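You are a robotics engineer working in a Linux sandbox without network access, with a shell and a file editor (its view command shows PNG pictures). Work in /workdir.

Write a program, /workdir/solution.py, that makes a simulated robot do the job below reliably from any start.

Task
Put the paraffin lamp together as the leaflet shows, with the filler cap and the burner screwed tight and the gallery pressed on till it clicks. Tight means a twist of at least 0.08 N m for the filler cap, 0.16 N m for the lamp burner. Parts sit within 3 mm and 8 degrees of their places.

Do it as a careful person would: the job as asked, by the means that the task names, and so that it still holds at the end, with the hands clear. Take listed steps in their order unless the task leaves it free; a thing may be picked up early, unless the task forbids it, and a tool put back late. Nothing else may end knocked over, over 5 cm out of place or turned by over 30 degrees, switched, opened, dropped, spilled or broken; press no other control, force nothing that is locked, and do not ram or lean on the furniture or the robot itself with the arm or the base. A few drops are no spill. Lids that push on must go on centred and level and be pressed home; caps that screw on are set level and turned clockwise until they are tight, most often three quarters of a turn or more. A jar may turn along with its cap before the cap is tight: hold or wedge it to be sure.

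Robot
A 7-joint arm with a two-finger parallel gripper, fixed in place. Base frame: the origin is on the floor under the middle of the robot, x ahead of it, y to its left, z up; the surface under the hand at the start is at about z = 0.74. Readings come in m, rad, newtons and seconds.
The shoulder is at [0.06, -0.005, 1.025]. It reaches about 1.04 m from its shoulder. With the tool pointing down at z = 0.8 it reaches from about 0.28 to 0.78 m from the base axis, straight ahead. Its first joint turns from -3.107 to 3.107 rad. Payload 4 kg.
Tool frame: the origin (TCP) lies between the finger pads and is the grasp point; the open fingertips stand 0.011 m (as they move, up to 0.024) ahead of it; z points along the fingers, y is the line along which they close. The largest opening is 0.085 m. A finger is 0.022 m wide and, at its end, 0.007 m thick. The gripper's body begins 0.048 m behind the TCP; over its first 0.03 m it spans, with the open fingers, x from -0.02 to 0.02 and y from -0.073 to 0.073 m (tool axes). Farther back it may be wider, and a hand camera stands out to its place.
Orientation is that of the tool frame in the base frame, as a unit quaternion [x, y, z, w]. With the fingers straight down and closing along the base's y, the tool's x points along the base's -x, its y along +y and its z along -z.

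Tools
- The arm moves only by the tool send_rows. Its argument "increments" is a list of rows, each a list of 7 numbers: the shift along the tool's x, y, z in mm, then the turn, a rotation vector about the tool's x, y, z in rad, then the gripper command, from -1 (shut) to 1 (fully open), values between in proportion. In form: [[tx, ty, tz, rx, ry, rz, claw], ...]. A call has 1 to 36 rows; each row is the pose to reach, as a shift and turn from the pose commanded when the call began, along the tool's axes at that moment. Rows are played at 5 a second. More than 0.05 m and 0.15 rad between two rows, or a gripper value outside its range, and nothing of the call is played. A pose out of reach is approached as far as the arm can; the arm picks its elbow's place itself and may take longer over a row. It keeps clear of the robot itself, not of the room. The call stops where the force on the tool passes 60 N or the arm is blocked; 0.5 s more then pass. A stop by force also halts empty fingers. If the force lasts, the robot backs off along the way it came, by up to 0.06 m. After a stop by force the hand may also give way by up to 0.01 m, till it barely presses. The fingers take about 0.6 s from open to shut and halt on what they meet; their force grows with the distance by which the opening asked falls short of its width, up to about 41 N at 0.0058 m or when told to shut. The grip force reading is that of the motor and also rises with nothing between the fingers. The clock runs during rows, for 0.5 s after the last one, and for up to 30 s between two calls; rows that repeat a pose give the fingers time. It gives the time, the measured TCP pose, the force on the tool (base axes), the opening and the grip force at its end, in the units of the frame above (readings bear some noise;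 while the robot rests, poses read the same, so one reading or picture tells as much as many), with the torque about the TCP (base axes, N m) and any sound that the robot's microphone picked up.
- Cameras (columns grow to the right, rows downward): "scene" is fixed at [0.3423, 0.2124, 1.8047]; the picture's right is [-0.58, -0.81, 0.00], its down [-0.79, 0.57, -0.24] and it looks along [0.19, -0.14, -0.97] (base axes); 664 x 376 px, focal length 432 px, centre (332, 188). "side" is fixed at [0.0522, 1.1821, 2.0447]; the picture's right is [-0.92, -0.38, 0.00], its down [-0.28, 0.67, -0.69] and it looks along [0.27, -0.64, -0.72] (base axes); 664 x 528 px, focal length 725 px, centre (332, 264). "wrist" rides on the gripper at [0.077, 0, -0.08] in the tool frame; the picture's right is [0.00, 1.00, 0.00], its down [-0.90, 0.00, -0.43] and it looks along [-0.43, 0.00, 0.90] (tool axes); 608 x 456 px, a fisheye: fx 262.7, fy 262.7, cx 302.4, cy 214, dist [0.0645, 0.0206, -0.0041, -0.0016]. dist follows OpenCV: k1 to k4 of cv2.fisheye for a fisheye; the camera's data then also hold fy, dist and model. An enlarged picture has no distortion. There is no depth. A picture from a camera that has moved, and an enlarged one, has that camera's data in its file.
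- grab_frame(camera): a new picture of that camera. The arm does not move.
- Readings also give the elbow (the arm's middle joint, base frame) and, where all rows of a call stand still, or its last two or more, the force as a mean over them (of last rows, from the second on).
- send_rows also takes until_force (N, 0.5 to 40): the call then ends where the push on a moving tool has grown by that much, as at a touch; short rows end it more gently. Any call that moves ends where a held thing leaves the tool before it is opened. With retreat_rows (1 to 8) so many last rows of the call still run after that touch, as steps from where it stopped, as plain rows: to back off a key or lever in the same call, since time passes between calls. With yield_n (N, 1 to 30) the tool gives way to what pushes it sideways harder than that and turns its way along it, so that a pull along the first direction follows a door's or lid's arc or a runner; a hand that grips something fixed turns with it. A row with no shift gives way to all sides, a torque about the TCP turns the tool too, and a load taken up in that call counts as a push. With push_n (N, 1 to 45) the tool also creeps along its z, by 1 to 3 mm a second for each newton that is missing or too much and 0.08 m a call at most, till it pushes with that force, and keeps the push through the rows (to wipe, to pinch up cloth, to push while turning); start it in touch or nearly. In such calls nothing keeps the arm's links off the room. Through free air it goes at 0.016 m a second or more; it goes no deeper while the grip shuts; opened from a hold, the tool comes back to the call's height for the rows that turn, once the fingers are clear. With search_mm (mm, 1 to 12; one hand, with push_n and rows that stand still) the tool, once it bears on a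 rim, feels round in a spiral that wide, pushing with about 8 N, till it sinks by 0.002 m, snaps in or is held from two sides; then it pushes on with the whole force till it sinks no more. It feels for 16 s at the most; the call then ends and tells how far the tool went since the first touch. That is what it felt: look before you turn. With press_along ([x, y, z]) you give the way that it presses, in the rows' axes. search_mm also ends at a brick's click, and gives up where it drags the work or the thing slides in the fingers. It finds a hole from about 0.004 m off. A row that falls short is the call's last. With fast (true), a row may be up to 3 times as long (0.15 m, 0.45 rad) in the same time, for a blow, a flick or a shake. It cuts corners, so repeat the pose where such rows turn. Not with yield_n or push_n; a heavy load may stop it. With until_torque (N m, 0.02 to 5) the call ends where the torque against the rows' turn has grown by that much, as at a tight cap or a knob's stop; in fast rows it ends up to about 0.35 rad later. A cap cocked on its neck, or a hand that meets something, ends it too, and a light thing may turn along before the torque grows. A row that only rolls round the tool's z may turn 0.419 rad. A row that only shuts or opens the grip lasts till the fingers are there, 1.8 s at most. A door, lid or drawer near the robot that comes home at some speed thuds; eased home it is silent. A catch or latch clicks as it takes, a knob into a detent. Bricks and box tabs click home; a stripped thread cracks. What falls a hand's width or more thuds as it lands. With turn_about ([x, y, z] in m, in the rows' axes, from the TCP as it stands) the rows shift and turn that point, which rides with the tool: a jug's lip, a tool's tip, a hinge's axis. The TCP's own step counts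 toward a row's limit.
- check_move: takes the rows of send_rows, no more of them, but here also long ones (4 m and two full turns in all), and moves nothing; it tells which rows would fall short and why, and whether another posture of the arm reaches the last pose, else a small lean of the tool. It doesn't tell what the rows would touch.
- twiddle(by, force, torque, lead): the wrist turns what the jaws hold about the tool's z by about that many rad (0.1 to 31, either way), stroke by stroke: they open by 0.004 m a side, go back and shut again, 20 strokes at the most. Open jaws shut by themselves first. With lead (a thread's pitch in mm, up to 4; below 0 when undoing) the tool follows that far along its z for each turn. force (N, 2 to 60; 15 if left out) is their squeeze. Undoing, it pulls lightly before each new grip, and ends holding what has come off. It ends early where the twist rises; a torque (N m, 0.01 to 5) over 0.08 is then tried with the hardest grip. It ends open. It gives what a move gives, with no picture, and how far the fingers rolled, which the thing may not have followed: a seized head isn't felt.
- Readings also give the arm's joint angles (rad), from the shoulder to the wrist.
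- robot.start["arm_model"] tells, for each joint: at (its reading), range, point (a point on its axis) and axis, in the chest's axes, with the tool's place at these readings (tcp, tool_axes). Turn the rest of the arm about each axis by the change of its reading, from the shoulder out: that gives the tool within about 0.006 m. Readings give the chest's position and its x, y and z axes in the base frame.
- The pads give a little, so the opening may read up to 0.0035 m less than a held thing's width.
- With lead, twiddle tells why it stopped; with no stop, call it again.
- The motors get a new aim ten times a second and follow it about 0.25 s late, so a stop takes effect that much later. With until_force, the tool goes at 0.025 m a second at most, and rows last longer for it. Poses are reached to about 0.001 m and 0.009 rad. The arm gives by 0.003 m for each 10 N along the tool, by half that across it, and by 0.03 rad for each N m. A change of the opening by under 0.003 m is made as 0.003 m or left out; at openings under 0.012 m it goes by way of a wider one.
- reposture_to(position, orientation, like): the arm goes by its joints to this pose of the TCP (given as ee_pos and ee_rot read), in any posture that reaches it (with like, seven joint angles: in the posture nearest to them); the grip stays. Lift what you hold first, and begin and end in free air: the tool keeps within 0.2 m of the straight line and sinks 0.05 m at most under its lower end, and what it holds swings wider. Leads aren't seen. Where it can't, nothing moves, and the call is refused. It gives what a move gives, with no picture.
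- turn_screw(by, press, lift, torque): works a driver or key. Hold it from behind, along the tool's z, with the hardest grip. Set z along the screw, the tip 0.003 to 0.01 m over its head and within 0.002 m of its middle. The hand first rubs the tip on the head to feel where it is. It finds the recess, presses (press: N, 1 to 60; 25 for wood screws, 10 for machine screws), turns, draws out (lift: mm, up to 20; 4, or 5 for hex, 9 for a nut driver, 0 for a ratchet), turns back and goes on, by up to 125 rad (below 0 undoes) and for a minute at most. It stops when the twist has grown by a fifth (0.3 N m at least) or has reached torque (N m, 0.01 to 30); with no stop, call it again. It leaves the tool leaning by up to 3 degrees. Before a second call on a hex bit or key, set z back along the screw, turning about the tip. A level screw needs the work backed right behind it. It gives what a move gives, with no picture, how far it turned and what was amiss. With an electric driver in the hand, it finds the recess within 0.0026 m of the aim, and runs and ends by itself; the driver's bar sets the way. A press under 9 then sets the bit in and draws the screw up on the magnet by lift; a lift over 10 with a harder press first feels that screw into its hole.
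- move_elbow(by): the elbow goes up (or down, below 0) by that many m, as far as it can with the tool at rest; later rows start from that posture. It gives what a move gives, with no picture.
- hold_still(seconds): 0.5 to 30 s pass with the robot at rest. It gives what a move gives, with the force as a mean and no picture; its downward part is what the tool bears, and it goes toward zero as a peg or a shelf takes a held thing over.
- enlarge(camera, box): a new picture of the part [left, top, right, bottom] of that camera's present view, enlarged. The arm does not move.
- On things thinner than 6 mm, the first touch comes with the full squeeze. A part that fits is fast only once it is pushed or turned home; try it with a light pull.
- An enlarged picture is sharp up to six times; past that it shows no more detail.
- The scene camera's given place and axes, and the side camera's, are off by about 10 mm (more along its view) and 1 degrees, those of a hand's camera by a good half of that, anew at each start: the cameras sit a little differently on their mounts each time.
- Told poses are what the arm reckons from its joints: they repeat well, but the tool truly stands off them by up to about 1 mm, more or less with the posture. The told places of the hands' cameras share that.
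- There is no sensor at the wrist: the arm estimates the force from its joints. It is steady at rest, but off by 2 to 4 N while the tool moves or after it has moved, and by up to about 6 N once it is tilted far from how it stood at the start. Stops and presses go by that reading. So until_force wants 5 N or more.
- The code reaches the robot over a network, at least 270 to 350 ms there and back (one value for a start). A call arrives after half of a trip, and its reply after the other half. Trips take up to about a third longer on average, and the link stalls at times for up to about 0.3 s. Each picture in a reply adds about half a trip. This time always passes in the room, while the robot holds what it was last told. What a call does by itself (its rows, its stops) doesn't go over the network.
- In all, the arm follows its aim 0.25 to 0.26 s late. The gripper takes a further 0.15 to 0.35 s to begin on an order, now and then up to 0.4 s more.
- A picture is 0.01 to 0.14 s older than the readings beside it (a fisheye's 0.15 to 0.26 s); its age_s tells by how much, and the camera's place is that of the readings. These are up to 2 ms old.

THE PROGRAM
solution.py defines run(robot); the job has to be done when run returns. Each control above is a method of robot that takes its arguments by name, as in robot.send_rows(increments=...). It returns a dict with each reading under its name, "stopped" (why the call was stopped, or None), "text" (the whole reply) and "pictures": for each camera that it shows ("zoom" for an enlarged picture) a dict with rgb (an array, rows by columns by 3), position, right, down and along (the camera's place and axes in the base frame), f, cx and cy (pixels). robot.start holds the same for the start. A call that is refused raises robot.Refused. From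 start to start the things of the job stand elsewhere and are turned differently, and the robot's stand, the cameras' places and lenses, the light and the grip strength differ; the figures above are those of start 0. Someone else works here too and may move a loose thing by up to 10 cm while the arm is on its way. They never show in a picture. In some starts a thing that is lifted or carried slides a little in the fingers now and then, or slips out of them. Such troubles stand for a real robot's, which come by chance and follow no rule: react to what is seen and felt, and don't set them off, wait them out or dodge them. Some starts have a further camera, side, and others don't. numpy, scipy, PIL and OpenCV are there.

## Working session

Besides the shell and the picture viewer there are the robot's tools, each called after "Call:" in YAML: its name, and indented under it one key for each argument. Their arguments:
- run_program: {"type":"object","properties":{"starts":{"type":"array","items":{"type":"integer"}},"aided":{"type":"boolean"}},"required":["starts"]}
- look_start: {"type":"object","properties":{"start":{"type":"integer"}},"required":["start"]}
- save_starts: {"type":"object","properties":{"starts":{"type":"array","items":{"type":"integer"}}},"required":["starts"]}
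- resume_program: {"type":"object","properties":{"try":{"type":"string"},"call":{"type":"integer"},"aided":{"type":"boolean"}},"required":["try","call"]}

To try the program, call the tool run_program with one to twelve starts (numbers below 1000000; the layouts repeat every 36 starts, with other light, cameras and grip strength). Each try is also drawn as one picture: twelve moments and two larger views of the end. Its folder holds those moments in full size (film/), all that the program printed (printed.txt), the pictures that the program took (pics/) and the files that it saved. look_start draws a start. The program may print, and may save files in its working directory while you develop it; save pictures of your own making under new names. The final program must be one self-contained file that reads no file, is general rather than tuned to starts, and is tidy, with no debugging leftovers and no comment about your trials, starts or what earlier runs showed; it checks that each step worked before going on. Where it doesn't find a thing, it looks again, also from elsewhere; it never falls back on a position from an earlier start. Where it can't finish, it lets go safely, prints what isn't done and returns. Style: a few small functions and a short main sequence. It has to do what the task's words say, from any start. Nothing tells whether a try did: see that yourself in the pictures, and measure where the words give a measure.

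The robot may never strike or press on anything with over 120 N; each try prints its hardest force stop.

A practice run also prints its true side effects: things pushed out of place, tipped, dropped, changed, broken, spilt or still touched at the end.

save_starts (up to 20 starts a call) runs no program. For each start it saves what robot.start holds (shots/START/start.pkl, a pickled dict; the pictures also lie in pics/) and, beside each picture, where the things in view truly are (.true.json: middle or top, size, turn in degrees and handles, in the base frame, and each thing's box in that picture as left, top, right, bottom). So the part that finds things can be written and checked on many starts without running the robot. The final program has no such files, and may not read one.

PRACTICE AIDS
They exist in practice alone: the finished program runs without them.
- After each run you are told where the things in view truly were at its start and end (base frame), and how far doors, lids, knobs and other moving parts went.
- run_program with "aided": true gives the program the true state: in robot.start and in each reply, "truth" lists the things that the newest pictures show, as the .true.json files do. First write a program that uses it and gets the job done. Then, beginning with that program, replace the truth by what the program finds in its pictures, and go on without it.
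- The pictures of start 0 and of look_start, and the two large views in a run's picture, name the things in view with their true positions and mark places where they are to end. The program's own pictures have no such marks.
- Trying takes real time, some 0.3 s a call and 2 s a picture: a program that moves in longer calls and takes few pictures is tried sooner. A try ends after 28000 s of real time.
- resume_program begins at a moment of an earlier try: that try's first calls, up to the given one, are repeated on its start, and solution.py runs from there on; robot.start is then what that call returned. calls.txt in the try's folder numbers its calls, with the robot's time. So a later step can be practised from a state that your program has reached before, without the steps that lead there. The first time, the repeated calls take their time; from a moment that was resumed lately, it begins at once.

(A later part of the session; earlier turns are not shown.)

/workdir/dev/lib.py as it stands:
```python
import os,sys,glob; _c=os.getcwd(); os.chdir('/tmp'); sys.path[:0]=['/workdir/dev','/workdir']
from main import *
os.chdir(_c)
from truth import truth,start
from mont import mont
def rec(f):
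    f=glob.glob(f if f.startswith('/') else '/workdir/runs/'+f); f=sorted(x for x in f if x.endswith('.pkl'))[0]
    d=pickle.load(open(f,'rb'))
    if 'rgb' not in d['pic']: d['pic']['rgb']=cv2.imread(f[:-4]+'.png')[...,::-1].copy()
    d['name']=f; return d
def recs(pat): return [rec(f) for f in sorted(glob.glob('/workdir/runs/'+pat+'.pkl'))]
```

```bash
cd /workdir; cat solution.py; ls runs/014_start17; cat runs/014_start17/printed.txt | head -60; ls start0 start0/pics; cat truth.py
```

```text
"""Assemble the paraffin lamp."""
from dataclasses import dataclass

import cv2
import numpy as np
from scipy.optimize import least_squares, minimize
from scipy.spatial.transform import Rotation
import pickle, time  #DBG
np.set_printoptions(precision=2, suppress=True, linewidth=200)  #DBG
LOG = open('log.txt', 'w')  #DBG
def log(*a): print(*a, file=LOG, flush=True)  #DBG

MM = 1e-3
UP = np.array([0, 0, 1.0])
SHOULDER = np.array([0.06, 0, 1.025])
WRIST_REACH, WRIST_TO_TCP = 0.695, 0.31
OPEN = 0.085
TABLE = 0.74
SURE = 2.0


@dataclass(eq=False)
class Part:
    name: str
    rims: list
    height: float
    radius: float
    width: float = 0
    depth: float = 0
    seat: float = 0
    lean: float = 0
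    loose: float = 0
    torque: float = 0


FOUNT = Part("green lamp fount", [(61.3, 75.7), (61.3, 75.7), (13.4, 88), (15.8, 88), (16.75, 87), (3.9, 129), (5.8, 129), (7, 127.7)], 129, 72)
NECK = [(4.9, 86), (6.25, 85.8), (7.25, 84.8)]
CAP = Part("filler cap", [(11.7, 12.3)], 15, 12, 24, 10, 77, loose=5, torque=0.13)
WICK = Part("wick sleeve", [(7.6, 55), (10.1, 55), (11.2, 53.8), (11.4, 30)], 55, 12, 23, 18, 76)
BURNER = Part("lamp burner", [(11.7, 50), (14.3, 50), (26, 29)], 50, 36, 30, 16, 76.5, loose=6.3, torque=0.22)
SPREADER = Part("flame spreader", [(9.9, 36.8)], 37, 14, 20, 10, 110.5)
RING = Part("shade ring", [(15.5, 11), (21.8, 11), (54.4, 11), (56.7, 11), (46.5, 3.7)], 11, 57, 43.6, 7, 105.3)
GALLERY = Part("chimney gallery", [(25.9, 20), (23.8, 20), (22.1, 18.2), (15.5, 5)], 20, 26, 52, 13, 116.5, loose=2)
CHIMNEY = Part("glass chimney", [(18, 130), (15.8, 130)], 130, 26, 36, 30, 121.5)
SHADE = Part("white lamp shade", [(28.8, 85.5), (25.6, 85.5)], 86, 56, 57, 11, 108, 0.8)
SMOKE = Part("smoke cap", [(21.9, 22.8)], 30, 22, 43, 17, 243)
PARTS = [CAP, WICK, BURNER, SPREADER, RING, GALLERY, CHIMNEY, SHADE, SMOKE]
OUTLINES = {
    FOUNT: [(61.3, 72), (71, 55)], SHADE: [(25.6, 85.5), (56.5, 28)], RING: [(15.5, 11), (21.8, 11), (56.7, 11), (46.5, 3.7)],
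    BURNER: [(11.7, 50), (15, 49), (26, 29)], GALLERY: [(25.9, 20), (15.5, 5), (22.5, 19)], SMOKE: [(21.9, 22.8)],
    WICK: [(7.6, 55), (11.3, 54)], SPREADER: [(9.9, 39.8)], CAP: [(12, 11)], CHIMNEY: [(18, 130), (15.8, 130)]}


def edge_field(rgb, blur=1.0):
    img = cv2.GaussianBlur(rgb.astype(np.float32), (0, 0), blur)
    gx, gy = cv2.Sobel(img, -1, 1, 0) / 8, cv2.Sobel(img, -1, 0, 1) / 8
    xx, yy, xy = (gx * gx).sum(2), (gy * gy).sum(2), (gx * gy).sum(2)
    return np.dstack([xx - yy, 2 * xy]) / (xx + yy + 1)[..., None] ** 0.75


def sample(img, px):
    flat = px.reshape(-1, px.shape[-2], 2).astype(np.float32)
    return cv2.remap(img, flat, None, cv2.INTER_LINEAR).reshape(*px.shape[:-1], -1)


def circles(rims, n=96):
    a = np.linspace(0, 2 * np.pi, n, endpoint=False)
    return np.array([np.stack([r * np.cos(a), r * np.sin(a), z + 0 * a], 1) for r, z in rims]) * MM


def plane(centre, half, cell):
    x, y = np.meshgrid(np.arange(-half, half, cell), np.arange(-half, half, cell))
    return np.dstack([x, y, 0 * x]) + centre


def polish(score, start, step):
    simplex = np.vstack([start, start + np.diag(step)])
    best = minimize(lambda x: -score(x), start, method="Nelder-Mead", options=dict(initial_simplex=simplex, xatol=2e-5, fatol=1e-3))
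    return best.x, -best.fun


class Camera:
    def __init__(self, data, trim):
        self.data = data
        self.correct(trim)

    def correct(self, trim):
        told = np.array([self.data[k] for k in ("right", "down", "along")])
        self.eye = self.data["position"] + trim[:3] @ told
        self.axes = Rotation.from_rotvec(trim[3:]).as_matrix() @ told

    def pixels(self, points):
        d, data = (points - self.eye) @ self.axes.T, self.data
        if "dist" in data:
            r = np.hypot(d[..., 0], d[..., 1]) + 1e-9
            t = np.arctan2(r, d[..., 2])
            scale = t * np.polyval([*data["dist"][::-1], 1], t * t) / r
        else:
            scale = 1 / np.maximum(d[..., 2], MM)
        return d[..., :2] * scale[..., None] * data["f"] + [data["cx"], data["cy"]]


class View(Camera):
    def __init__(self, data, trim):
        super().__init__(data, trim)
        self.edges = edge_field(data["rgb"])

    def support(self, rings):
        px = self.pixels(rings)
        a, b = np.moveaxis(np.roll(px, 1, -2) - np.roll(px, -1, -2), -1, 0)
        e = sample(self.edges, px)
        return ((e[..., 0] * (b * b - a * a) - e[..., 1] * 2 * a * b) / (a * a + b * b + 1e-9)).mean((-1, -2))

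    def rim_map(self, rims, grid, cell):
        total = 0
        for r, z in rims:
            e = edge_field(sample(self.data["rgb"], self.pixels(grid + UP * z * MM)), 0.7)
            n = int(r * MM / cell) + 2
            y, x = np.mgrid[-n:n + 1, -n:n + 1]
            ring, a = np.maximum(0, 1 - abs(np.hypot(x, y) - r * MM / cell)), 2 * np.arctan2(y, x)
            total += (cv2.filter2D(e[..., 0], -1, ring * np.cos(a)) + cv2.filter2D(e[..., 1], -1, ring * np.sin(a))) / ring.sum()
        return total / len(rims)


def locate(views, rims, guess, reach, rises=(0,), free_height=False):
    cell, found = 0.5 * MM, []
    for rise in rises:
        grid = plane(guess + UP * rise, reach + (max(rims)[0] + 3) * MM, cell)
        score = sum(v.rim_map(rims, grid, cell) for v in views)
        score[np.linalg.norm((grid - guess)[..., :2], axis=2) > reach] = -9
        found.append((score.max(), grid.reshape(-1, 3)[score.argmax()]))
    start, rings = max(found, key=lambda f: f[0])[1], circles(rims)
    n = 3 if free_height else 2
    x, score = polish(lambda x: np.mean([v.support(rings + np.r_[x, start[n:]]) for v in views]), start[:n], [0.3 * MM] * n)
    return np.r_[x, start[n:]], score


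def table_map(views, rims, grid, cell):
    total = weights = 0
    for view in views:
        coarse = grid[::4, ::4] + UP * rims[0][1] * MM
        u, v = np.moveaxis(view.pixels(coarse), -1, 0)
        weight = np.exp(-(np.linalg.norm((coarse - view.eye)[..., :2], axis=2) / 0.25) ** 2) * (12 < v) * (v < 262) * (abs(u - 304) < 270)
        weight = cv2.resize(weight, grid.shape[1::-1])
        x, y, w, h = cv2.boundingRect(np.uint8(weight > 0.15))
        box, score = np.s_[max(0, y - 50):y + h + 50, max(0, x - 50):x + w + 50], np.zeros_like(weight)
        score[box] = view.rim_map(rims, grid[box], cell)
        weight *= weight > 0.15
        total, weights = total + weight * score, weights + weight
    return total / (weights + 0.3)


def tool_axes(yaw, lean=0.0):
    return Rotation.from_euler("yz", [-lean, yaw]).as_matrix() @ np.diag([1.0, -1, -1])


def azimuth(p):
    return np.arctan2(p[1] - SHOULDER[1], p[0] - SHOULDER[0])


def heading(yaw):
    return np.array([np.cos(yaw), np.sin(yaw), 0])


def level(p, z):
    return np.r_[p[:2], z]


def fingertip(width):
    return np.sqrt(0.0568 ** 2 - (width / 2 - 0.00544) ** 2) - 0.03203


def overreach(p, yaw, lean):
    return np.linalg.norm(p - WRIST_TO_TCP * tool_axes(yaw, lean)[:, 2] - SHOULDER) - WRIST_REACH


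def within_reach(p, yaw, lean):
    while overreach(p, yaw, lean) > 0.015:
        p = p - 0.005 * heading(azimuth(p))
    return p


class Arm:
    def __init__(self, robot):
        self.robot, self.claw, self.trim, self.heard = robot, 1.0, np.zeros(6), []
        self.read(robot.start)
        pic = robot.start["pictures"]["wrist"]
        self.lens = {k: pic[k] for k in ("f", "cx", "cy", "dist")}
        self.size = np.array(pic["rgb"].shape[1::-1])
        self.mount = {k: self.R.T @ pic[k] for k in ("right", "down", "along")}
        self.offset = self.R.T @ (pic["position"] - self.p)
        self.n = 0  #DBG

    def read(self, reply, aim=None):
        self.p, self.R = np.array(reply["ee_pos"]), Rotation.from_quat(reply["ee_rot"]).as_matrix()
        self.width, self.stopped = reply["grip_width"], reply["stopped"]
        self.heard += [line for line in reply["text"].splitlines() if line.startswith("heard")]
        self.last = reply  #DBG
        if 'heard' in reply['text']: log('  HEARD', self.heard[-1])  #DBG
        if aim is None or self.stopped or np.linalg.norm(aim[0] - self.p) > 4 * MM:
            self.aim = self.p, self.R
        else:
            drift = Rotation.from_matrix(aim[1].T @ self.R).as_rotvec()
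            self.aim = aim[0] + 0.2 * (self.p - aim[0]), aim[1] @ Rotation.from_rotvec(0.2 * drift).as_matrix()
        turn = np.arctan2(self.R[0, 1], -self.R[1, 1]) - azimuth(self.p)
        if aim is None or self.stopped:
            self.yaw = azimuth(self.p) + (turn + np.pi) % (2 * np.pi) - np.pi
            self.lean = np.arctan2(self.R[2, 0], -self.R[2, 2])
        return reply

    def move(self, p, yaw=None, lean=None, step=0.04, **how):
        start = np.r_[self.aim[0], self.yaw, self.lean]
        goal = np.r_[p, self.yaw if yaw is None else yaw, self.lean if lean is None else lean]
        n = int(np.ceil(max(1, np.linalg.norm((goal - start)[:3]) / step, np.linalg.norm((goal - start)[3:]) / 0.12)))
        path = np.linspace(start, goal, n + 1)[1:]
        for first in range(0, n, 24):
            (origin, axes), rows = self.aim, []
            for pose in path[first:first + 24]:
                turn = Rotation.from_matrix(axes.T @ tool_axes(*pose[3:])).as_rotvec()
                rows.append([*(axes.T @ (pose[:3] - origin) / MM).tolist(), *turn.tolist(), self.claw])
            self.yaw, self.lean = pose[3:]
            reply = self.read(self.robot.send_rows(increments=rows, **how), (pose[:3], tool_axes(*pose[3:])))
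            log('   move', p * 1e3, goal[3:], 'err', (self.p - p) * 1e3, 'rot', Rotation.from_matrix(self.R @ tool_axes(*pose[3:]).T).as_rotvec() * 1e3, 'F', reply['ft_force'], 'q', np.array(reply['joint angles']), 'w', reply['grip_width'], (reply['stopped'] or '')[:90], how or '')  #DBG
            if self.stopped:
                return False
        return True

    def jaws(self, width):
        self.claw = float(np.clip(2 * width / OPEN - 1, -1, 1))
        reply = self.read(self.robot.send_rows(increments=[[0, 0, 0, 0, 0, 0, self.claw]]), self.aim)
        log('   jaws', width, reply['grip_width'], reply['finger_force'], reply['ft_force'])  #DBG

    def unfold(self, p, yaw, lean):
        R = tool_axes(yaw, lean)
        turn = azimuth(p - WRIST_TO_TCP * R[:, 2])
        self.read(self.robot.reposture_to(position=p.tolist(), orientation=Rotation.from_matrix(R).as_quat().tolist(), like=[turn, 0.7, 0, 1.3, 0, 1.1 - lean, yaw - turn]))

    def look(self, points=None, tag=''):
        if points is None:
            r = self.robot.grab_frame(camera="wrist"); pic = r["pictures"]["wrist"]
        else:
            told = dict(self.lens, position=self.p + self.R @ self.offset, **{k: self.R @ v for k, v in self.mount.items()})
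            px = Camera(told, self.trim).pixels(points).reshape(-1, 2)
            middle, half = (px.min(0) + px.max(0)) / 2, max(np.ptp(px, axis=0).max() / 2 + 6, 38)
            middle = np.clip(middle, 20, self.size - 20)
            box = [*np.maximum(middle - half, 0).tolist(), *np.minimum(middle + half, self.size).tolist()]
            r = self.robot.enlarge(camera="wrist", box=box); pic = r["pictures"]["zoom"]
        self.truth = r.get('truth')  #DBG
        self.n += 1; name = f'{self.n:03d}_{tag}'.replace(' ', '_')  #DBG
        pickle.dump(dict(pic={k: v for k, v in pic.items() if k != 'rgb'}, p=self.p, R=self.R, trim=self.trim, truth=r.get('truth'), w=self.width, yaw=self.yaw, lean=self.lean), open(name + '.pkl', 'wb'))  #DBG
        cv2.imwrite(name + '.png', pic['rgb'][..., ::-1])  #DBG
        return View(pic, self.trim)


def around(foot, rims, margin):
    return circles([(r + margin / MM, z) for r, z in rims], 16) + foot


def grasp_point(part, foot, yaw, lean):
    R = tool_axes(yaw, lean)
    edge = 0.0077 * min(1, lean / 0.8)
    low = (0.011 - edge) * np.sin(lean)
    return foot + UP * ((part.height - part.depth) * MM + low) + edge * R[:, 0] - fingertip(part.width * MM) * R[:, 2]


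def opening(part):
    return min(OPEN, (part.width + 14) * MM)


def clearance(p, R, opening, posts):
    half, tip = opening / 2 / MM, fingertip(opening) / MM
    fingers = [(0, s * y, z, r) for s in (-1, 1) for y, z, r in ((half + 2, tip - 12, 12), (half + 18, tip - 50, 16), (half / 2 + 32, -55, 20))]
    balls = np.array(fingers + [(0, 0, -70, 24), (0, 0, -110, 45), (0, 0, -170, 50), (0, 0, -240, 50), (82, 0, -92, 24), (55, 0, -150, 45), (-48, 0, -120, 24)]) * MM
    centres = p + balls[:, :3] @ R.T
    gaps = [np.hypot(np.maximum(0, np.linalg.norm((centres - top)[:, :2], axis=1) - radius), np.maximum(0, centres[:, 2] - top[2])) - balls[:, 3] for top, radius in posts]
    return np.min(gaps, initial=1)


def choose_pose(part, foot, leans, posts):
    options = []
    for lean in leans:
        for turn in np.arange(-2.4, 2.41, 0.2):
            yaw = azimuth(foot) + turn
            p = grasp_point(part, foot, yaw, lean)
            gap = clearance(p, tool_axes(yaw, lean), opening(part), posts)
            strain = max(0, overreach(p, yaw, lean), overreach(p + UP * 0.05, yaw, lean))
            options.append((min(gap, 0.02) / 0.01 - strain / 0.004 - 0.2 * abs(turn) - lean, yaw, lean, gap, strain))
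    log('  pose', np.array(max(options)) * [1, 1, 1, 1e3, 1e3])  #DBG
    return max(options)[1:3]


def things(tr):  #DBG
    return {t['name']: t for t in (tr['things'] if isinstance(tr, dict) else tr or [])}  #DBG
def tlog(arm, *parts):  #DBG
    T = things(arm.truth)  #DBG
    if T: log('    TRUTH', *[(T[p.name]['centre'], T[p.name]['foot_top_z'][0], 'yaw', T[p.name]['yaw'], 'tilt', T[p.name]['tilt']) if p.name in T else None for p in parts])  #DBG


class Job:
    def __init__(self, robot):
        self.arm, self.fitted = Arm(robot), [FOUNT]
        self.places, self.lamp = {}, np.array([0, 0, TABLE])

    def posts(self, but):
        loose = [(foot + UP * p.height * MM, p.radius * MM) for p, foot in self.places.items() if p is not but and p not in self.fitted]
        built = [(self.lamp + UP * (p.seat + p.height) * MM, p.radius * MM) for p in self.fitted if p not in (FOUNT, CAP)]
        return loose + built + [(self.lamp + UP * 0.076, FOUNT.radius * MM), (self.lamp + UP * 0.129, 0.007)]

    def top(self):
        return self.lamp[2] + max(p.seat + p.height for p in self.fitted) * MM

    def travel(self, p, yaw, lean, hang=0.03):
        arm = self.arm
        z = max(self.top(), self.lamp[2] + 0.135) + hang + 0.012
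        if arm.p[2] < z - 0.005:
            arm.move(within_reach(level(arm.aim[0], z), arm.yaw, arm.lean))
        arm.move(within_reach(level(p, max(z, p[2])), yaw, lean), yaw, lean)
        if p[2] < z:
            arm.move(p)

    def survey(self):
        views = []
        for radius, lean, turns in ((0.50, 0.25, (-0.75, -0.38, 0, 0.38, 0.75)), (0.68, 0.55, (0.68, 0.34, 0, -0.34, -0.68))):
            for yaw in turns:
                self.travel(level(SHOULDER, 1.08) + radius * heading(yaw), yaw, lean)
                views.append(self.arm.look(None, 'survey'))
        return views

    def spot_parts(self, views, parts):
        cell = 1.4 * MM
        grid = plane(np.array([0.65, 0, self.lamp[2] + 0.003]), 0.7, cell)[:, 220:-220]
        free = np.ones(grid.shape[:2])
        for view in views:
            view.correct(self.arm.trim)
        for part in parts:
            if part is FOUNT and self.places:
                self.places[part] = self.lamp
            elif part not in self.fitted or part is FOUNT:
                score = table_map(views, OUTLINES[part], grid, cell) * free
                self.places[part] = grid.reshape(-1, 3)[score.argmax()]
                d = np.linalg.norm(grid - self.places[part], axis=2); log('  spot', part.name, self.places[part] * 1e3, round(score.max(), 1), round(score[d > .02].max(), 1))  #DBG
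            else:
                continue
            free *= np.linalg.norm((grid - self.places[part])[..., :2], axis=2) > (part.radius + 11) * MM

    def calibrate(self):
        arm, foot = self.arm, level(self.places[FOUNT], TABLE)
        yaw, top = azimuth(foot), foot + UP * 0.19
        out, side = heading(yaw), heading(yaw + np.pi / 2)
        poses = [(top + UP * 0.06 - 0.04 * out, 0, 0), (top, 1.9, 0), (top, 0, 0), (top, -1.9, 0), (top - 0.077 * out + 0.05 * side, 0, 0), (top - 0.077 * out - 0.05 * side, 0, 0), (top - 0.05 * out, 0, 0.7)]
        views, seen = [], []
        for p, turn, lean in poses:
            self.travel(p, yaw + turn, lean)
            view = arm.look(around(foot, FOUNT.rims, 0.02), 'cal')
            foot, score = locate([view], FOUNT.rims, foot, 0.022, np.arange(-15, 16, 3) * MM if not views else np.arange(-6, 7, 3) * MM, True)
            views.append(view)
            seen.append(view.axes @ (foot + UP * 0.09 - view.eye))
            log('cal', foot * 1e3, score)  #DBG

        def misfit(x):
            for view in views:
                view.correct(x[:6])
            gaps = [v.eye + s @ v.axes - UP * 0.09 - x[6:] for v, s in zip(views, seen)]
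            return np.r_[np.ravel(gaps) / (0.3 * MM), x[:3] / 0.006, x[3:6] / 0.012]

        x = least_squares(misfit, np.r_[arm.trim, foot], x_scale=0.01, loss="soft_l1").x
        log('trim', x * 1e3, 'res', abs(misfit(x)[:-6].reshape(-1, 3).T * .3).max(1))  #DBG
        arm.trim, self.lamp = x[:6], x[6:]
        self.find_neck(views)
        return abs(misfit(x)).max() < 8

    def find_neck(self, views):
        spots = np.array([self.lamp + 0.048 * heading(a) for a in np.arange(0, 2 * np.pi, 0.01)])
        score = sum(v.support(spots[:, None, None] + circles(NECK, 32)) for v in views)
        self.neck, score = locate(views, NECK, spots[score.argmax()], 0.003)
        log('  neck', (self.neck - self.lamp) * 1e3, score)  #DBG

    def pick(self, part):
        arm, foot = self.arm, self.places[part]
        high = level(self.neck if part is CAP else self.lamp, self.top() + 0.015)
        leans = [l for l in np.arange(part.lean, 1.15, 0.1) if overreach(grasp_point(part, high, azimuth(high), l), azimuth(high), l) < 0.01]
        yaw, lean = choose_pose(part, foot, leans, self.posts(part))
        over = foot + UP * (part.height * MM + 0.16) - tool_axes(yaw, lean) @ arm.offset
        self.travel(within_reach(level(over, max(over[2], self.lamp[2] + 0.17)), yaw, lean), yaw, lean)
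        views = [arm.look(around(foot, part.rims, 0.015), part.name + ' over')]
        foot, score = locate(views, part.rims, foot, 0.014, (-0.003, 0, 0.003))
        log('  over', foot * 1e3, score); tlog(arm, part)  #DBG
        if score < SURE:
            return None
        arm.jaws(opening(part))
        hover = grasp_point(part, foot, yaw, lean) + UP * (part.depth * MM + 0.015)
        arm.move(within_reach(level(hover, arm.aim[0][2]), yaw, lean))
        arm.move(hover)
        views.append(arm.look(around(foot, part.rims, 0.008), part.name + ' hover'))
        foot, score = locate(views, part.rims, foot, 0.004, np.arange(-5, 6) * MM, True)
        log('  hover', (foot - UP * self.lamp[2]) * 1e3, score, [v.support(circles(part.rims) + foot) for v in views])  #DBG
        if min(v.support(circles(part.rims) + foot) for v in views) < SURE * 0.7:
            return None
        self.places[part] = foot
        arm.move(grasp_point(part, foot, yaw, lean), until_force=10)
        at, score = locate([arm.look(around(foot, part.rims + [(part.radius, 0)], 0.004), part.name + ' last')], part.rims, foot, 0.003)
        log('  last', (at - foot) * 1e3, score)  #DBG
        if score < SURE * 0.7:
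            return None
        arm.jaws(0)
        if abs(arm.width / MM - part.width + 1) > 3:
            arm.jaws(opening(part))
            return None
        at, score = locate([arm.look(around(foot, part.rims + [(part.radius, 0)], 0.004), part.name + ' grip')], part.rims, foot, 0.003)
        log('  grip', (at - foot) * 1e3, score, 'top in tool', arm.R.T @ (at + UP * part.height * MM - arm.p) * 1e3); tlog(arm, part)  #DBG
        axis = arm.R.T @ UP * [1, 0, 1]
        hold = arm.R.T @ (at + UP * part.height * MM - arm.p), np.arctan2(axis[0], -axis[2])
        arm.move(arm.aim[0] + UP * 0.035)
        return hold

    def check_hold(self, part, hold, tag):
        arm, (top, lean) = self.arm, hold
        rings = circles(part.rims) - UP * part.height * MM
        foot = arm.p + arm.R @ top - UP * part.height * MM
        view = arm.look(around(foot, part.rims + [(part.radius, 0)], 0.006), part.name + tag)
        foot, s3 = locate([view], part.rims, foot, 0.008, np.arange(-10, 9, 1.5) * MM, True)
        start = np.r_[arm.R.T @ (foot + UP * part.height * MM - arm.p), lean / 20]
        x, score = polish(lambda x: view.support(arm.p + (rings @ tool_axes(0, x[3] * 20) + x[:3]) @ arm.R.T), start, [0.3 * MM] * 4)
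        log('  held' + tag, '3dof', (start[:3] - top) * 1e3, round(s3, 1), '4dof', (x[:3] - top) * 1e3, 'pitch deg', np.degrees(x[3] * 20 - lean).round(1), round(score, 1), 'y', (x[1] * 1e3).round(2))  #DBG
        T = things(arm.truth).get(part.name)  #DBG
        if T: log('    true top in tool', arm.R.T @ (np.r_[T['centre'][:2], T['foot_top_z'][1]] - arm.p) * 1e3, 'tilt', T['tilt'])  #DBG
        if np.linalg.norm((x[:3] - top)[::2]) > 2 * MM or abs(x[3] * 20 - lean) > 0.05:
            log('  SLID')  #DBG
            return x[:3], x[3] * 20
        return np.array([top[0], x[1], top[2]]), lean

    def aim(self, part):
        guides = {SHADE: [FOUNT, RING, GALLERY], SMOKE: [CHIMNEY]}.get(part, [p for p in self.fitted if p is not CAP][-3:] + [FOUNT])
        rims = [(r, z + p.seat) for p in dict.fromkeys(guides) for r, z in p.rims]
        view = self.arm.look(around(self.lamp, rims, 0.01), part.name + ' target')
        at, score = locate([view], rims, self.lamp, 0.005 if part is not WICK else .012)
        log('  target', (at - self.lamp) * 1e3, score); tlog(self.arm, FOUNT)  #DBG
        if part is SMOKE:
            return at
        self.lamp = at
        if part is CAP:
            self.find_neck([view])
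        return self.neck if part is CAP else at

    def insert(self, part, hold):
        arm, target = self.arm, self.neck if part is CAP else self.lamp
        rest = (part.seat + part.loose) * MM
        yaw = choose_pose(part, target + UP * rest, [hold[1]], self.posts(part))[0] if part is CAP else azimuth(target)

        def tcp(foot):
            return foot + UP * part.height * MM - tool_axes(yaw, hold[1]) @ hold[0]

        above = self.top() + 0.012
        stand_off = level(target, above) - heading(azimuth(target) if part is not CAP else yaw) * (part.radius * MM + (0.04 if part is not SHADE else 0.085))
        self.travel(tcp(stand_off), yaw, hold[1], tcp(0 * UP)[2])
        if arm.width < (part.width - 5) * MM:
            log('  LOST'); arm.look(None, 'lost'); tlog(arm, part)  #DBG
            return None
        hold = self.check_hold(part, hold, ' held')
        target = self.aim(part)
        arm.move(tcp(level(target, above)), yaw, hold[1])
        if part is CAP:
            arm.move(tcp(target + UP * 0.092))
        seated = arm.move(tcp(target + UP * (rest + 0.003)), step=0.0025, until_force=7)
        if seated:
            arm.move(tcp(target + UP * (rest - 0.003)), step=0.0006, until_force=6)
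        log('  SEAT', part.name, (arm.p + arm.R @ hold[0] - UP * (part.height * MM + rest) - target) * 1e3, seated, bool(arm.stopped))  #DBG
        hold = self.check_hold(part, hold, ' seated')
        gap = (arm.p + arm.R @ hold[0])[2] - part.height * MM - rest - target[2]
        if gap > 3 * MM:
            log('  BLOCKED', gap)  #DBG
            arm.move(tcp(level(target, above)))
            return hold
        self.places[part] = target + UP * rest
        arm.jaws(opening(part))
        arm.move(arm.aim[0] + UP * (part.depth * MM + 0.02 if part is not SHADE else 0.08))
        return True

    def inspect(self, part, rise):
        want = level(self.places[part], self.lamp[2] + (part.seat + rise) * MM)
        view = self.arm.look(around(want, part.rims, 0.012), part.name + ' done')
        got, score = locate([view], part.rims, want, 0.006, np.arange(-4, 9) * MM, True)
        log('  done', (got - want) * 1e3, score); tlog(self.arm, part, FOUNT)  #DBG
        return True

    def screw(self, part):
        arm, foot = self.arm, self.places[part]
        yaw, half = azimuth(foot), 1.0
        if part is CAP:
            yaw, half = yaw + (np.arctan2(*(self.neck - self.lamp)[1::-1]) - yaw + np.pi / 2) % np.pi - np.pi / 2, 0.7
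        p = grasp_point(part, foot, yaw, 0)
        self.travel(p + UP * 0.02, yaw + half, 0)
        turned = 0
        while turned < 22:
            arm.move(p - UP * min(part.loose, turned * 2.5 / 6.283) * MM, yaw + half, 0)
            r = arm.read(arm.robot.twiddle(by=2 * half, force=20, torque=part.torque, lead=2.5))
            arm.claw = 2 * arm.width / OPEN - 1
            rolled = float(r['text'].split('fingers rolled:')[1].split()[0])
            turned += rolled
            log('  TWIDDLE', round(turned, 2), 'yaw', round(arm.yaw - yaw, 2), 'err', (arm.p - p) * 1e3, r['text'][r['text'].index('fingers rolled'):].replace(chr(10), ' '))  #DBG
            if arm.stopped:
                break
        arm.jaws(opening(part))
        arm.move(arm.aim[0] + UP * (part.depth * MM + 0.02))

    def press(self, part):
        arm, rim = self.arm, self.places[part] + UP * part.height * MM
        self.travel(rim + UP * 0.035, azimuth(rim), 0, 0.02)
        arm.jaws(0.044)
        arm.move(rim + UP * (fingertip(0.044) + 0.003))
        for push in (12, 18, 24, 30, 36, 42):
            r = arm.read(arm.robot.send_rows(increments=[[0, 0, 0, 0, 0, 0, arm.claw]] * 12, push_n=push))
            log('  PRESS', push, (arm.p - UP * fingertip(.044) - rim) * 1e3, r['ft_force'], arm.width)  #DBG
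            if 'heard' in r['text']:
                break
        arm.move(rim + UP * 0.045)

    def fit(self, part):
        for _ in range(3):
            hold = self.pick(part)
            for _ in range(3):
                if isinstance(hold, tuple):
                    hold = self.insert(part, hold)
            if hold is True:
                self.inspect(part, part.loose)
                if part.loose:
                    self.screw(part) if part.torque else self.press(part)
                    self.inspect(part, 0)
                self.fitted.append(part)
                return True
            if hold is not None:
                return False
            self.arm.jaws(OPEN) if self.arm.width < .003 else None
            self.spot_parts(self.survey(), OUTLINES)
        return False


def run(robot):
    arm = Arm(robot)
    arm.read(robot.send_rows(increments=[[0, 0, -k * (1.14 - arm.p[2]) / 4 / MM, 0, 0, 0, 1] for k in range(1, 5)]))
    arm.unfold(level(SHOULDER, 1.14) + 0.45 * heading(0), 0, 0.2)
    p0=np.array([.55,0,1.05])
    for d,y in [([0,0,0],0),([.05,0,0],0),([.05,0,-.03],0),([.05,0,-.031],0),([.05,0,-.033],0),([.05,0.001,-.033],0),([0,.2,0],.4),([0,.2,0],2),([0,.2,0],2),([0,.2,-.001],2)]:
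        arm.move(p0+d,y,0)
        for k in range(3):
            r=robot.enlarge(camera='wrist',box=[100,100,200,200]) if k<2 else robot.hold_still(seconds=1)
            if d==[0,0,0]: log(r.keys(), r['text'])
            if 'ee_pos' in r: log('      ',r['clock'],(np.array(r['ee_pos'])-p0-d)*1e3,r['ee_rot'])
            if k<2: log('       cam',(r['pictures']['zoom']['position']-arm.p-arm.R@[.077,0,-.08])*1e3)
calls.txt
film
film.png
log.txt
pics
printed.txt
solution.py
start0:
pics

start0/pics:
000_scene.json
000_scene.png
000_side.json
000_side.png
000_wrist.json
000_wrist.png
import json,os,pickle
def truth(s):
    d={}
    for c in ['scene','side','wrist']:
        f=f'/workdir/shots/{s}/pics/000_{c}.true.json'
        if os.path.exists(f):
            for t in json.load(open(f))['things']: d[t['name']]=t
    return d
def start(s): return pickle.load(open(f'/workdir/shots/{s}/start.pkl','rb'))
```

```bash
cd /workdir; grep -v '^   move' runs/013_start17/log.txt | cut -c1-260 | head -150
```

```text
  spot green lamp fount [ 609.4 -158.2  743. ] 4.5 1.7
cal [ 609.85 -157.83  743.81] 5.910271894245228
cal [ 608.86 -160.02  743.96] 4.965827256304228
cal [ 609.86 -157.56  744.12] 5.831873105191586
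cal [ 612.39 -159.39  744.18] 6.357861469399779
cal [ 609.17 -157.6   744.22] 6.100555961560924
cal [ 610.31 -158.07  744.28] 6.4589724172152
cal [ 607.74 -156.42  742.87] 7.225853831807363
trim [   1.12   -2.57    3.07    0.36   -2.91    8.29  610.4  -159.13  740.27] res [0.18 0.25 0.34]
  neck [-34.13 -33.86   0.  ] 5.982628331416985
  spot white lamp shade [ 708.8  -452.2   743.27] 5.3 2.3
  spot shade ring [ 591.2  -358.4   743.27] 5.4 2.8
  spot lamp burner [651.4  140.   743.27] 5.6 2.9
  spot chimney gallery [732.6  145.6  743.27] 4.9 3.8
  spot smoke cap [731.2   29.4  743.27] 5.0 3.5
  spot wick sleeve [571.6   30.8  743.27] 6.1 2.5
  spot flame spreader [651.4   25.2  743.27] 5.5 3.6
  spot filler cap [535.2  240.8  743.27] 3.2 2.7
  spot glass chimney [ 823.6  -306.6   743.27] 2.8 2.5
== filler cap 73.9
  pose [ 2.    0.47  0.   67.5   0.  ]
  over [535.58 241.01 740.27] 3.8106633995262165
    TRUTH ([0.534, 0.24, 0.747], 0.74, 'yaw', 49.0, 'tilt', 0)
   jaws 0.038 0.0376 0.0 [-0.9, -1.6, 1.6]
  hover [535.57 241.04   0.75] 2.299718114061756 [np.float64(3.479138635231461), np.float64(1.1202975928920509)]
  spot white lamp shade [ 708.8  -452.2   743.27] 5.3 2.3
  spot shade ring [ 592.6  -357.    743.27] 5.4 2.4
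  spot lamp burner [651.4  140.   743.27] 5.6 2.8
  spot chimney gallery [732.6  145.6  743.27] 4.2 3.9
  spot smoke cap [731.2   29.4  743.27] 5.1 3.4
  spot wick sleeve [571.6   30.8  743.27] 6.2 2.5
  spot flame spreader [651.4   25.2  743.27] 5.7 3.4
  spot filler cap [535.2  240.8  743.27] 3.3 2.7
  spot glass chimney [ 823.6  -306.6   743.27] 2.8 2.6
  pose [ 2.    0.47  0.   67.5   0.  ]
  over [535.5  241.12 740.27] 3.9607685594148108
    TRUTH ([0.534, 0.24, 0.747], 0.74, 'yaw', 49.0, 'tilt', 0)
   jaws 0.038 0.0376 0.1 [-0.6, -0.4, 1.1]
  hover [535.48 241.2    0.63] 2.4928919264856217 [np.float64(3.5665030500560753), np.float64(1.4192808029151678)]
  last [-0.49  1.08  0.  ] 3.6295153577365453
   jaws 0 0.0232 42.9 [2.0, -0.4, 2.6]
  grip [-0.89  1.96  0.  ] 2.25351036912789 top in tool [-0.18 -1.98 14.91]
    TRUTH ([0.534, 0.241, 0.748], 0.74, 'yaw', 49.0, 'tilt', 1)
  pose [ 1.15  0.04 -0.   12.26  0.  ]
  held held 3dof [-1.68 -0.19  0.87] 3.6 4dof [-1.96 -0.19  1.22] pitch deg 0.2 3.6 y -2.17
    true top in tool [-1.44 -0.73 16.  ] tilt 1
  SLID
  target [-0.08 -0.28  0.  ] 6.421440580501539
    TRUTH ([0.61, -0.16, 0.804], 0.74, 'yaw', -90.0, 'tilt', 0)
  neck [-34.04 -33.93   0.  ] 5.518846108555554
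  SEAT filler cap [-0.61  0.16  1.29] True True
  held seated 3dof [ 0.34 -0.08 -0.2 ] 3.1 4dof [ 0.3  -0.07 -0.13] pitch deg 0.3 3.1 y -2.24
    true top in tool [-0.84 -1.3  15.7 ] tilt 1
   jaws 0.038 0.0384 0.1 [0.5, 0.2, 0.9]
  done [-1.14  0.7  -2.16] 4.226468782916062
    TRUTH ([0.576, -0.194, 0.828], 0.821, 'yaw', 24.0, 'tilt', 0) ([0.61, -0.16, 0.804], 0.74, 'yaw', -90.0, 'tilt', 0)
  TWIDDLE 1.4 yaw -0.7 err [ 0.92 -1.16 -0.36] fingers rolled: 1.396 strokes: 2
  TWIDDLE 2.79 yaw -0.7 err [ 0.62 -0.96 -0.96] fingers rolled: 1.396 strokes: 2
  TWIDDLE 4.19 yaw -0.7 err [ 0.52 -1.26 -1.46] fingers rolled: 1.396 strokes: 2
  TWIDDLE 5.58 yaw -0.7 err [ 1.02 -1.06 -1.96] fingers rolled: 1.396 strokes: 2
  TWIDDLE 6.98 yaw -0.7 err [ 0.42 -1.26 -2.26] fingers rolled: 1.396 strokes: 2
  TWIDDLE 8.38 yaw -0.7 err [ 0.12 -0.96 -3.86] fingers rolled: 1.396 strokes: 2
  TWIDDLE 9.77 yaw -0.7 err [ 0.92 -1.46 -3.56] fingers rolled: 1.396 strokes: 2
  TWIDDLE 11.17 yaw -0.7 err [ 0.42 -0.56 -4.06] fingers rolled: 1.396 strokes: 2
  TWIDDLE 12.23 yaw -0.7 err [-1.18 -1.26 -4.46] fingers rolled: 1.065 strokes: 3 stopped: the twist at the wrist rose to the torque asked for
   jaws 0.038 0.0384 0.1 [0.6, 2.2, -0.3]
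  done [-1.64  1.   -0.56] 4.352234546287175
    TRUTH ([0.575, -0.194, 0.825], 0.817, 'yaw', 27.0, 'tilt', 0) ([0.61, -0.16, 0.804], 0.74, 'yaw', -91.0, 'tilt', 0)
== wick sleeve 291.2
  pose [ 2.    0.06  0.   55.27  0.  ]
  over [570.8   30.77 746.27] 4.519877711916209
    TRUTH ([0.57, 0.03, 0.771], 0.744, 'yaw', -90.0, 'tilt', 0)
   jaws 0.037 0.0384 0.1 [1.8, -0.9, 1.2]
  hover [570.48  31.62   4.06] 2.9557085246898676 [np.float64(1.714806024749975), np.float64(4.19661102462976)]
  last [0.28 0.04 0.  ] 4.183191765215628
   jaws 0 0.0223 42.9 [-0.6, 1.0, 2.0]
  grip [0.3  2.24 0.  ] 3.5191817376055305 top in tool [ 0.14 -2.37  6.87]
    TRUTH ([0.57, 0.032, 0.772], 0.744, 'yaw', -90.0, 'tilt', 1)
  held held 3dof [-0.71 -0.23  0.12] 3.1 4dof [-0.73 -0.22  0.17] pitch deg 0.2 3.1 y -2.59
    true top in tool [-0.99 -0.63  7.01] tilt 0
  target [-0.16  0.17  0.  ] 5.712174214892605
    TRUTH ([0.61, -0.16, 0.804], 0.74, 'yaw', -91.0, 'tilt', 0)
  SEAT wick sleeve [ 0.02  0.19 -0.14] True False
  held seated 3dof [-0.85 -0.04  0.16] 3.1 4dof [-0.9  -0.02  0.2 ] pitch deg 0.1 3.0 y -2.61
    true top in tool [-0.46 -0.39  7.  ] tilt 1
   jaws 0.037 0.0372 0.0 [1.4, 0.5, 2.0]
  done [-0.41 -0.12 -0.03] 3.8951623148074197
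    TRUTH ([0.609, -0.161, 0.843], 0.816, 'yaw', -110.0, 'tilt', 0) ([0.61, -0.16, 0.804], 0.74, 'yaw', -91.0, 'tilt', 0)
== lamp burner 330.2
  pose [ 2.    0.23  0.   49.58  0.  ]
  over [650.6  140.5  743.27] 5.739104842632735
    TRUTH ([0.65, 0.145, 0.769], 0.744, 'yaw', -90.0, 'tilt', 0)
   jaws 0.044 0.0439 0.1 [0.1, -1.2, 1.8]
  hover [650.79 141.36   3.6 ] 4.429066163808518 [np.float64(4.698105223739848), np.float64(4.160027103877187)]
  last [-0.03 -0.08  0.  ] 3.53296586719343
   jaws 0 0.0293 42.8 [-0.5, 0.9, 1.8]
  grip [-0.52  1.68  0.  ] 3.330275820408472 top in tool [ 0.14 -1.92  7.74]
    TRUTH ([0.65, 0.147, 0.769], 0.744, 'yaw', -91.0, 'tilt', 0)
  held held 3dof [-0.35 -0.16 -0.76] 2.4 4dof [ 0.74 -0.5  -1.97] pitch deg 1.3 2.8 y -2.42
    true top in tool [ 0.78 -6.16  7.62] tilt 0
  SLID
  target [-0.21 -0.1   0.  ] 5.123058737905416
    TRUTH ([0.61, -0.16, 0.804], 0.74, 'yaw', -91.0, 'tilt', 0)
  SEAT lamp burner [0.99 0.29 0.77] True True
  held seated 3dof [-0.69  0.29  0.56] 2.8 4dof [-0.74  0.27  0.55] pitch deg -0.9 3.0 y -2.15
    true top in tool [ 1.   -5.65  7.63] tilt 0
   jaws 0.044 0.0444 0.0 [-0.1, -0.6, 1.6]
  done [-0.28 -0.26 -0.57] 3.69276210272458
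    TRUTH ([0.612, -0.156, 0.847], 0.822, 'yaw', -121.0, 'tilt', 0) ([0.609, -0.16, 0.804], 0.74, 'yaw', -91.0, 'tilt', 0)
  TWIDDLE 2.01 yaw -0.99 err [-0.55 -2.86 -0.13] fingers rolled: 2.007 strokes: 2
  TWIDDLE 4.01 yaw -1.0 err [-0.15 -2.36 -1.13] fingers rolled: 2.007 strokes: 2
  TWIDDLE 6.02 yaw -1.0 err [-0.55 -2.96 -2.63] fingers rolled: 2.007 strokes: 2
  TWIDDLE 8.03 yaw -1.0 err [-0.55 -2.56 -2.73] fingers rolled: 2.007 strokes: 2
  TWIDDLE 10.04 yaw -1.0 err [-0.65 -1.86 -4.13] fingers rolled: 2.007 strokes: 2
  TWIDDLE 12.04 yaw -1.0 err [-0.55 -1.76 -5.03] fingers rolled: 2.007 strokes: 2
  TWIDDLE 14.05 yaw -1.0 err [-0.95 -2.36 -4.93] fingers rolled: 2.007 strokes: 2
  TWIDDLE 15.51 yaw -0.56 err [-1.15 -1.46 -6.43] fingers rolled: 1.466 strokes: 3 stopped: the twist at the wrist rose to the torque asked for
   jaws 0.044 0.0451 0.0 [1.4, 0.4, -0.1]
  done [ 0.04 -0.03  1.03] 3.3151343520828953
    TRUTH ([0.605, -0.164, 0.842], 0.817, 'yaw', 58.0, 'tilt', 0) ([0.608, -0.159, 0.804], 0.74, 'yaw', -94.0, 'tilt', 0)
== flame spreader 481.1
  pose [ 2.    0.04  0.   48.78  0.  ]
  over [650.46  25.64 746.27] 6.527607743226113
    TRUTH ([0.65, 0.025, 0.765], 0.747, 'yaw', -90.0, 'tilt', 0)
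   jaws 0.034 0.0343 0.0 [0.7, 0.2, 1.8]
  hover [650.04  26.31   6.75] 4.21349998641831 [np.float64(1.4038147511954644), np.float64(7.023185221641157)]
  last [-0.08  0.22  0.  ] 7.175354825271916
   jaws 0 0.0196 43.2 [-0.2, 1.7, 0.7]
  grip [-0.5   2.65  0.  ] 3.5827614589021883 top in tool [-0.93 -2.5  15.08]
    TRUTH ([0.65, 0.026, 0.766], 0.747, 'yaw', -90.0, 'tilt', 4)
  held held 3dof [-2.61 -0.14  2.58] 3.0 4dof [-2.67 -0.15  2.65] pitch deg 0.2 3.0 y -2.66
    true top in tool [-0.84  0.25 14.  ] tilt 4
  SLID
  target [-1.68  0.56  0.  ] 4.215532036585158
    TRUTH ([0.608, -0.159, 0.804], 0.74, 'yaw', -94.0, 'tilt', 0)
  SEAT flame spreader [ 0.35 -0.36 15.29] False True
  held seated 3dof [ 1.25 -0.03 -0.52] 3.1 4dof [ 1.17 -0.01 -0.52] pitch deg 0.8 3.0 y -2.67
    true top in tool [-0.23  0.38 13.8 ] tilt 4
  BLOCKED 0.015287848413030436
  held held 3dof [ 0.79  0.1  -0.44] 3.1 4dof [ 0.77  0.08 -0.41] pitch deg 0.1 3.1 y -2.59
    true top in tool [-1.14  0.21 14.2 ] tilt 4
  target [0.23 0.13 0.  ] 4.27611313359635
    TRUTH ([0.608, -0.159, 0.804], 0.74, 'yaw', -94.0, 'tilt', 0)
  SEAT flame spreader [ 0.06 -0.17 15.29] False True
  held seated 3dof [ 0.74 -0.06 -0.28] 2.9 4dof [ 0.13 -0.1   0.39] pitch deg 1.0 3.0 y -2.68
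    true top in tool [-1.33  0.07 13.8 ] tilt 4
  BLOCKED 0.015294184743397499
  held held 3dof [ 0.34 -0.11 -0.29] 3.0 4dof [ 0.18 -0.1  -0.17] pitch deg 1.1 3.0 y -2.78
    true top in tool [-1.05  0.19 14.3 ] tilt 4
  target [-0.32 -0.06  0.  ] 4.068377981905031
```

View /workdir/start0/pics/000_scene.png

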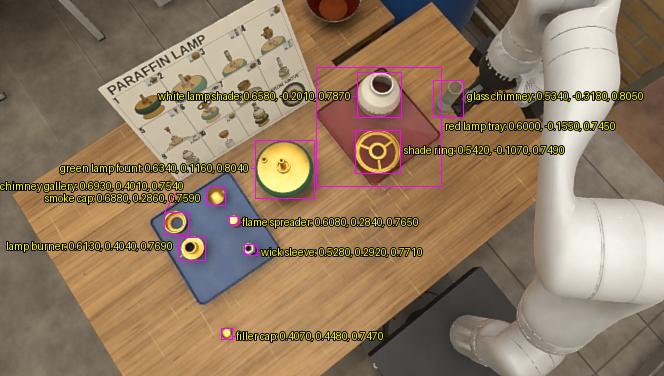

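```bash
cd /workdir; cut -c1-250 runs/014_start17/log.txt | head -90; cat dev/off.py; cat dev/fing.py
```

```text
   move [ 550.    0. 1050.] [0. 0.] err [ 0.3 -0.1  0.3] rot [-2.  0. -2.] F [-0.4, 0.0, 0.2] q [-0.26  0.48 -0.44  1.26  0.2   1.44 -0.16] w 0.0852  
dict_keys(['stopped', 'text', '4.10 times; it has an f, cx and cy of its own', 'truth', 'pictures']) 4.10 times; it has an f, cx and cy of its own
       cam [-0.3   1.59 -1.1 ]
dict_keys(['stopped', 'text', '4.10 times; it has an f, cx and cy of its own', 'truth', 'pictures']) 4.10 times; it has an f, cx and cy of its own
       cam [-0.5   1.59 -0.7 ]
dict_keys(['stopped', 'text', 'clock', 'ee_pos', 'ee_rot', 'ft_force', 'mean force', 'moment', 'grip_width', 'finger_force', 'joint angles', 'elbow', 'chest position', 'chest axes', 'truth', 'pictures']) clock: 13.3
ee_pos: [0.55, -0.0002, 1.0494]
ee_rot: [1.0, -0.001, 0.001, 0.001]
ft_force: [0.2, 0.0, 0.0]
mean force: [0.18, -0.06, 0.1]
moment: [0.11, -0.15, 0.01]
grip_width: 0.0852
finger_force: 0.0
joint angles: [-0.262, 0.476, -0.436, 1.271, 0.199, 1.435, -0.159]
elbow: [0.2431, -0.0551, 1.3999]
chest position: [0.0, -0.0, 1.0247]
chest axes: [[1.0, 0.0, 0.0], [0.0, 1.0, 0.0], [0.0, 0.0, 1.0]]
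       13.3 [ 0.  -0.2 -0.6] [1.0, -0.001, 0.001, 0.001]
   move [ 600.    0. 1050.] [0. 0.] err [ 0.8 -0.8  0.4] rot [ 0.  0. -2.] F [-0.2, -1.1, -0.1] q [-0.2   0.61 -0.41  1.05  0.23  1.53 -0.15] w 0.0852  
       cam [-1.    2.25  0.  ]
       cam [-1.2   2.15  0.1 ]
       17.3 [-0.  -0.2 -0.1] [1.0, -0.001, 0.001, 0.001]
   move [ 600.    0. 1020.] [0. 0.] err [0.5 0.6 0.7] rot [-2. -2. -2.] F [0.0, -1.1, 0.0] q [-0.22  0.62 -0.43  1.13  0.25  1.44 -0.17] w 0.0852  
       cam [-0.04  1.09 -0.25]
       cam [-0.14  1.19 -0.25]
       21.1 [0.3 0.4 0.3] [1.0, -0.001, 0.001, 0.001]
   move [ 600.    0. 1019.] [0. 0.] err [0.3 0.2 0.1] rot [-2. -2. -2.] F [0.6, -1.3, 0.3] q [-0.22  0.62 -0.43  1.14  0.25  1.44 -0.17] w 0.0852  
       cam [-0.04  1.89  0.65]
       cam [-0.04  1.89  0.65]
       25.0 [0.4 0.2 0.2] [1.0, -0.001, 0.001, 0.001]
   move [ 600.    0. 1017.] [0. 0.] err [-0.5 -0.1  0.2] rot [-2. -2. -2.] F [0.0, -1.2, 1.2] q [-0.23  0.61 -0.43  1.15  0.25  1.43 -0.17] w 0.0852  
       cam [-0.24  1.59  0.55]
       cam [-0.24  1.59  0.55]
       28.9 [-0.4  0.1  0.3] [1.0, -0.001, 0.001, 0.001]
   move [ 600.    1. 1017.] [0. 0.] err [-0.6  0.  -1.2] rot [-2.  0. -2.] F [0.6, -0.1, 0.6] q [-0.22  0.62 -0.43  1.15  0.25  1.43 -0.18] w 0.0852  
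       cam [-0.    1.69  1.  ]
       cam [-0.    1.59  1.2 ]
       32.6 [-0.1  0.  -0.5] [1.0, -0.001, 0.001, 0.001]
   move [ 550.  200. 1050.] [0.4 0. ] err [-0.8 -0.1 -0.5] rot [-2.73 -6.67  2.63] F [0.6, 0.5, -0.2] q [ 0.1   0.59 -0.56  1.11  0.31  1.51 -0.2 ] w 0.0852  
       cam [-0.01  1.31  0.01]
       cam [0.09 1.01 0.31]
       37.5 [-0.7 -0.5 -0.4] [0.98, 0.2, 0.003, 0.001]
   move [ 550.  200. 1050.] [2. 0.] err [-0.2 -0.4 -0.1] rot [-3.24 -5.05  2.76] F [-0.3, -1.2, 1.1] q [-0.04  0.69 -0.92  1.1   0.53  1.58  1.25] w 0.0852  
       cam [0.24 1.51 0.69]
       cam [0.24 1.51 0.79]
       43.9 [-0.1 -0.1  0. ] [0.539, 0.842, 0.0, 0.003]
   move [ 550.  200. 1050.] [2. 0.] err [-0.1 -0.1  0. ] rot [-3.24 -5.05  2.76] F [-0.3, -1.1, 1.0] q [-0.04  0.69 -0.92  1.1   0.53  1.58  1.25] w 0.0852  
       cam [0.14 1.31 0.69]
       cam [0.14 1.21 0.69]
       47.8 [-0.1  0.   0. ] [0.539, 0.842, 0.0, 0.003]
   move [ 550.  200. 1049.] [2. 0.] err [ 0.  -0.1  0.5] rot [-2.16 -3.37 -0.  ] F [-1.2, -1.1, 1.3] q [-0.04  0.69 -0.92  1.1   0.53  1.57  1.25] w 0.0852  
       cam [-0.29  1.01  0.06]
       cam [-0.29  1.01  0.16]
       51.6 [ 0.  -0.1  0.5] [0.539, 0.842, 0.001, 0.002]
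from lib import *
for run in ['009_start0','013_start15','013_start17']:
    D=recs(run+'/0*'); A=[];b=[];A2=[];b2=[]
    M0=np.array([[0,1,0],[-.9,0,-.43],[-.43,0,.9]]); M0/=np.linalg.norm(M0,axis=1)[:,None]
    for d in D:
        p=d['pic']; A.append(np.c_[d['R'],np.eye(3)]); b.append(p['position']-d['p'])
        told=np.array([p['right'],p['down'],p['along']]).T
        b2.append(Rotation.from_matrix(told@(d['R']@M0.T).T).as_rotvec())
    A=np.vstack(A)
    for bb in (b,b2):
        bb=np.ravel(bb); x=np.linalg.lstsq(A,bb,rcond=None)[0]; r=(A@x-bb).reshape(-1,3)*1e3
        print(run,'tool',x[:3]*1e3,'world',x[3:]*1e3,'res sd',r.std(0),'max',abs(r).max(0))
from lib import *
T=pickle.load(open('trims.pkl','rb')); ims=[]
for s in T:
    x=T[s]; F=np.array(truth(s)['green lamp fount']['centre']); print(s,x[:6]*1e3,'F-truth',(x[6:]-[*F[:2],.74])*1e3)
    d=rec(f'008_start{s}/s2.pkl'); c=Camera(d['pic'],x[:6])
    y,z=np.meshgrid(np.arange(-60,60,.2),np.arange(20,-20,-.2)); P=np.dstack([0*y+11,y,z])*MM@d['R'].T+d['p']
    im=cv2.remap(d['pic']['rgb'],c.pixels(P).astype('f4'),None,cv2.INTER_CUBIC)[...,::-1].copy()
    for yy in (-42.5,42.5): cv2.line(im,(int((yy+60)*5),0),(int((yy+60)*5),200),(255,0,255),1)
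    cv2.line(im,(0,45),(600,45),(255,0,255),1); cv2.putText(im,str(s),(290,30),0,.8,(255,0,0),2); ims.append(im)
cv2.imwrite('../v/a.png',np.vstack([np.hstack(ims[i:i+3]) for i in range(0,12,3)]))
for d in recs('013_start17/0[0-3]*')[::4]: print(d['R'].T@(d['pic']['position']-d['p'])*1e3, d['R'].T@d['pic']['along']*1e3, d['yaw'])
```

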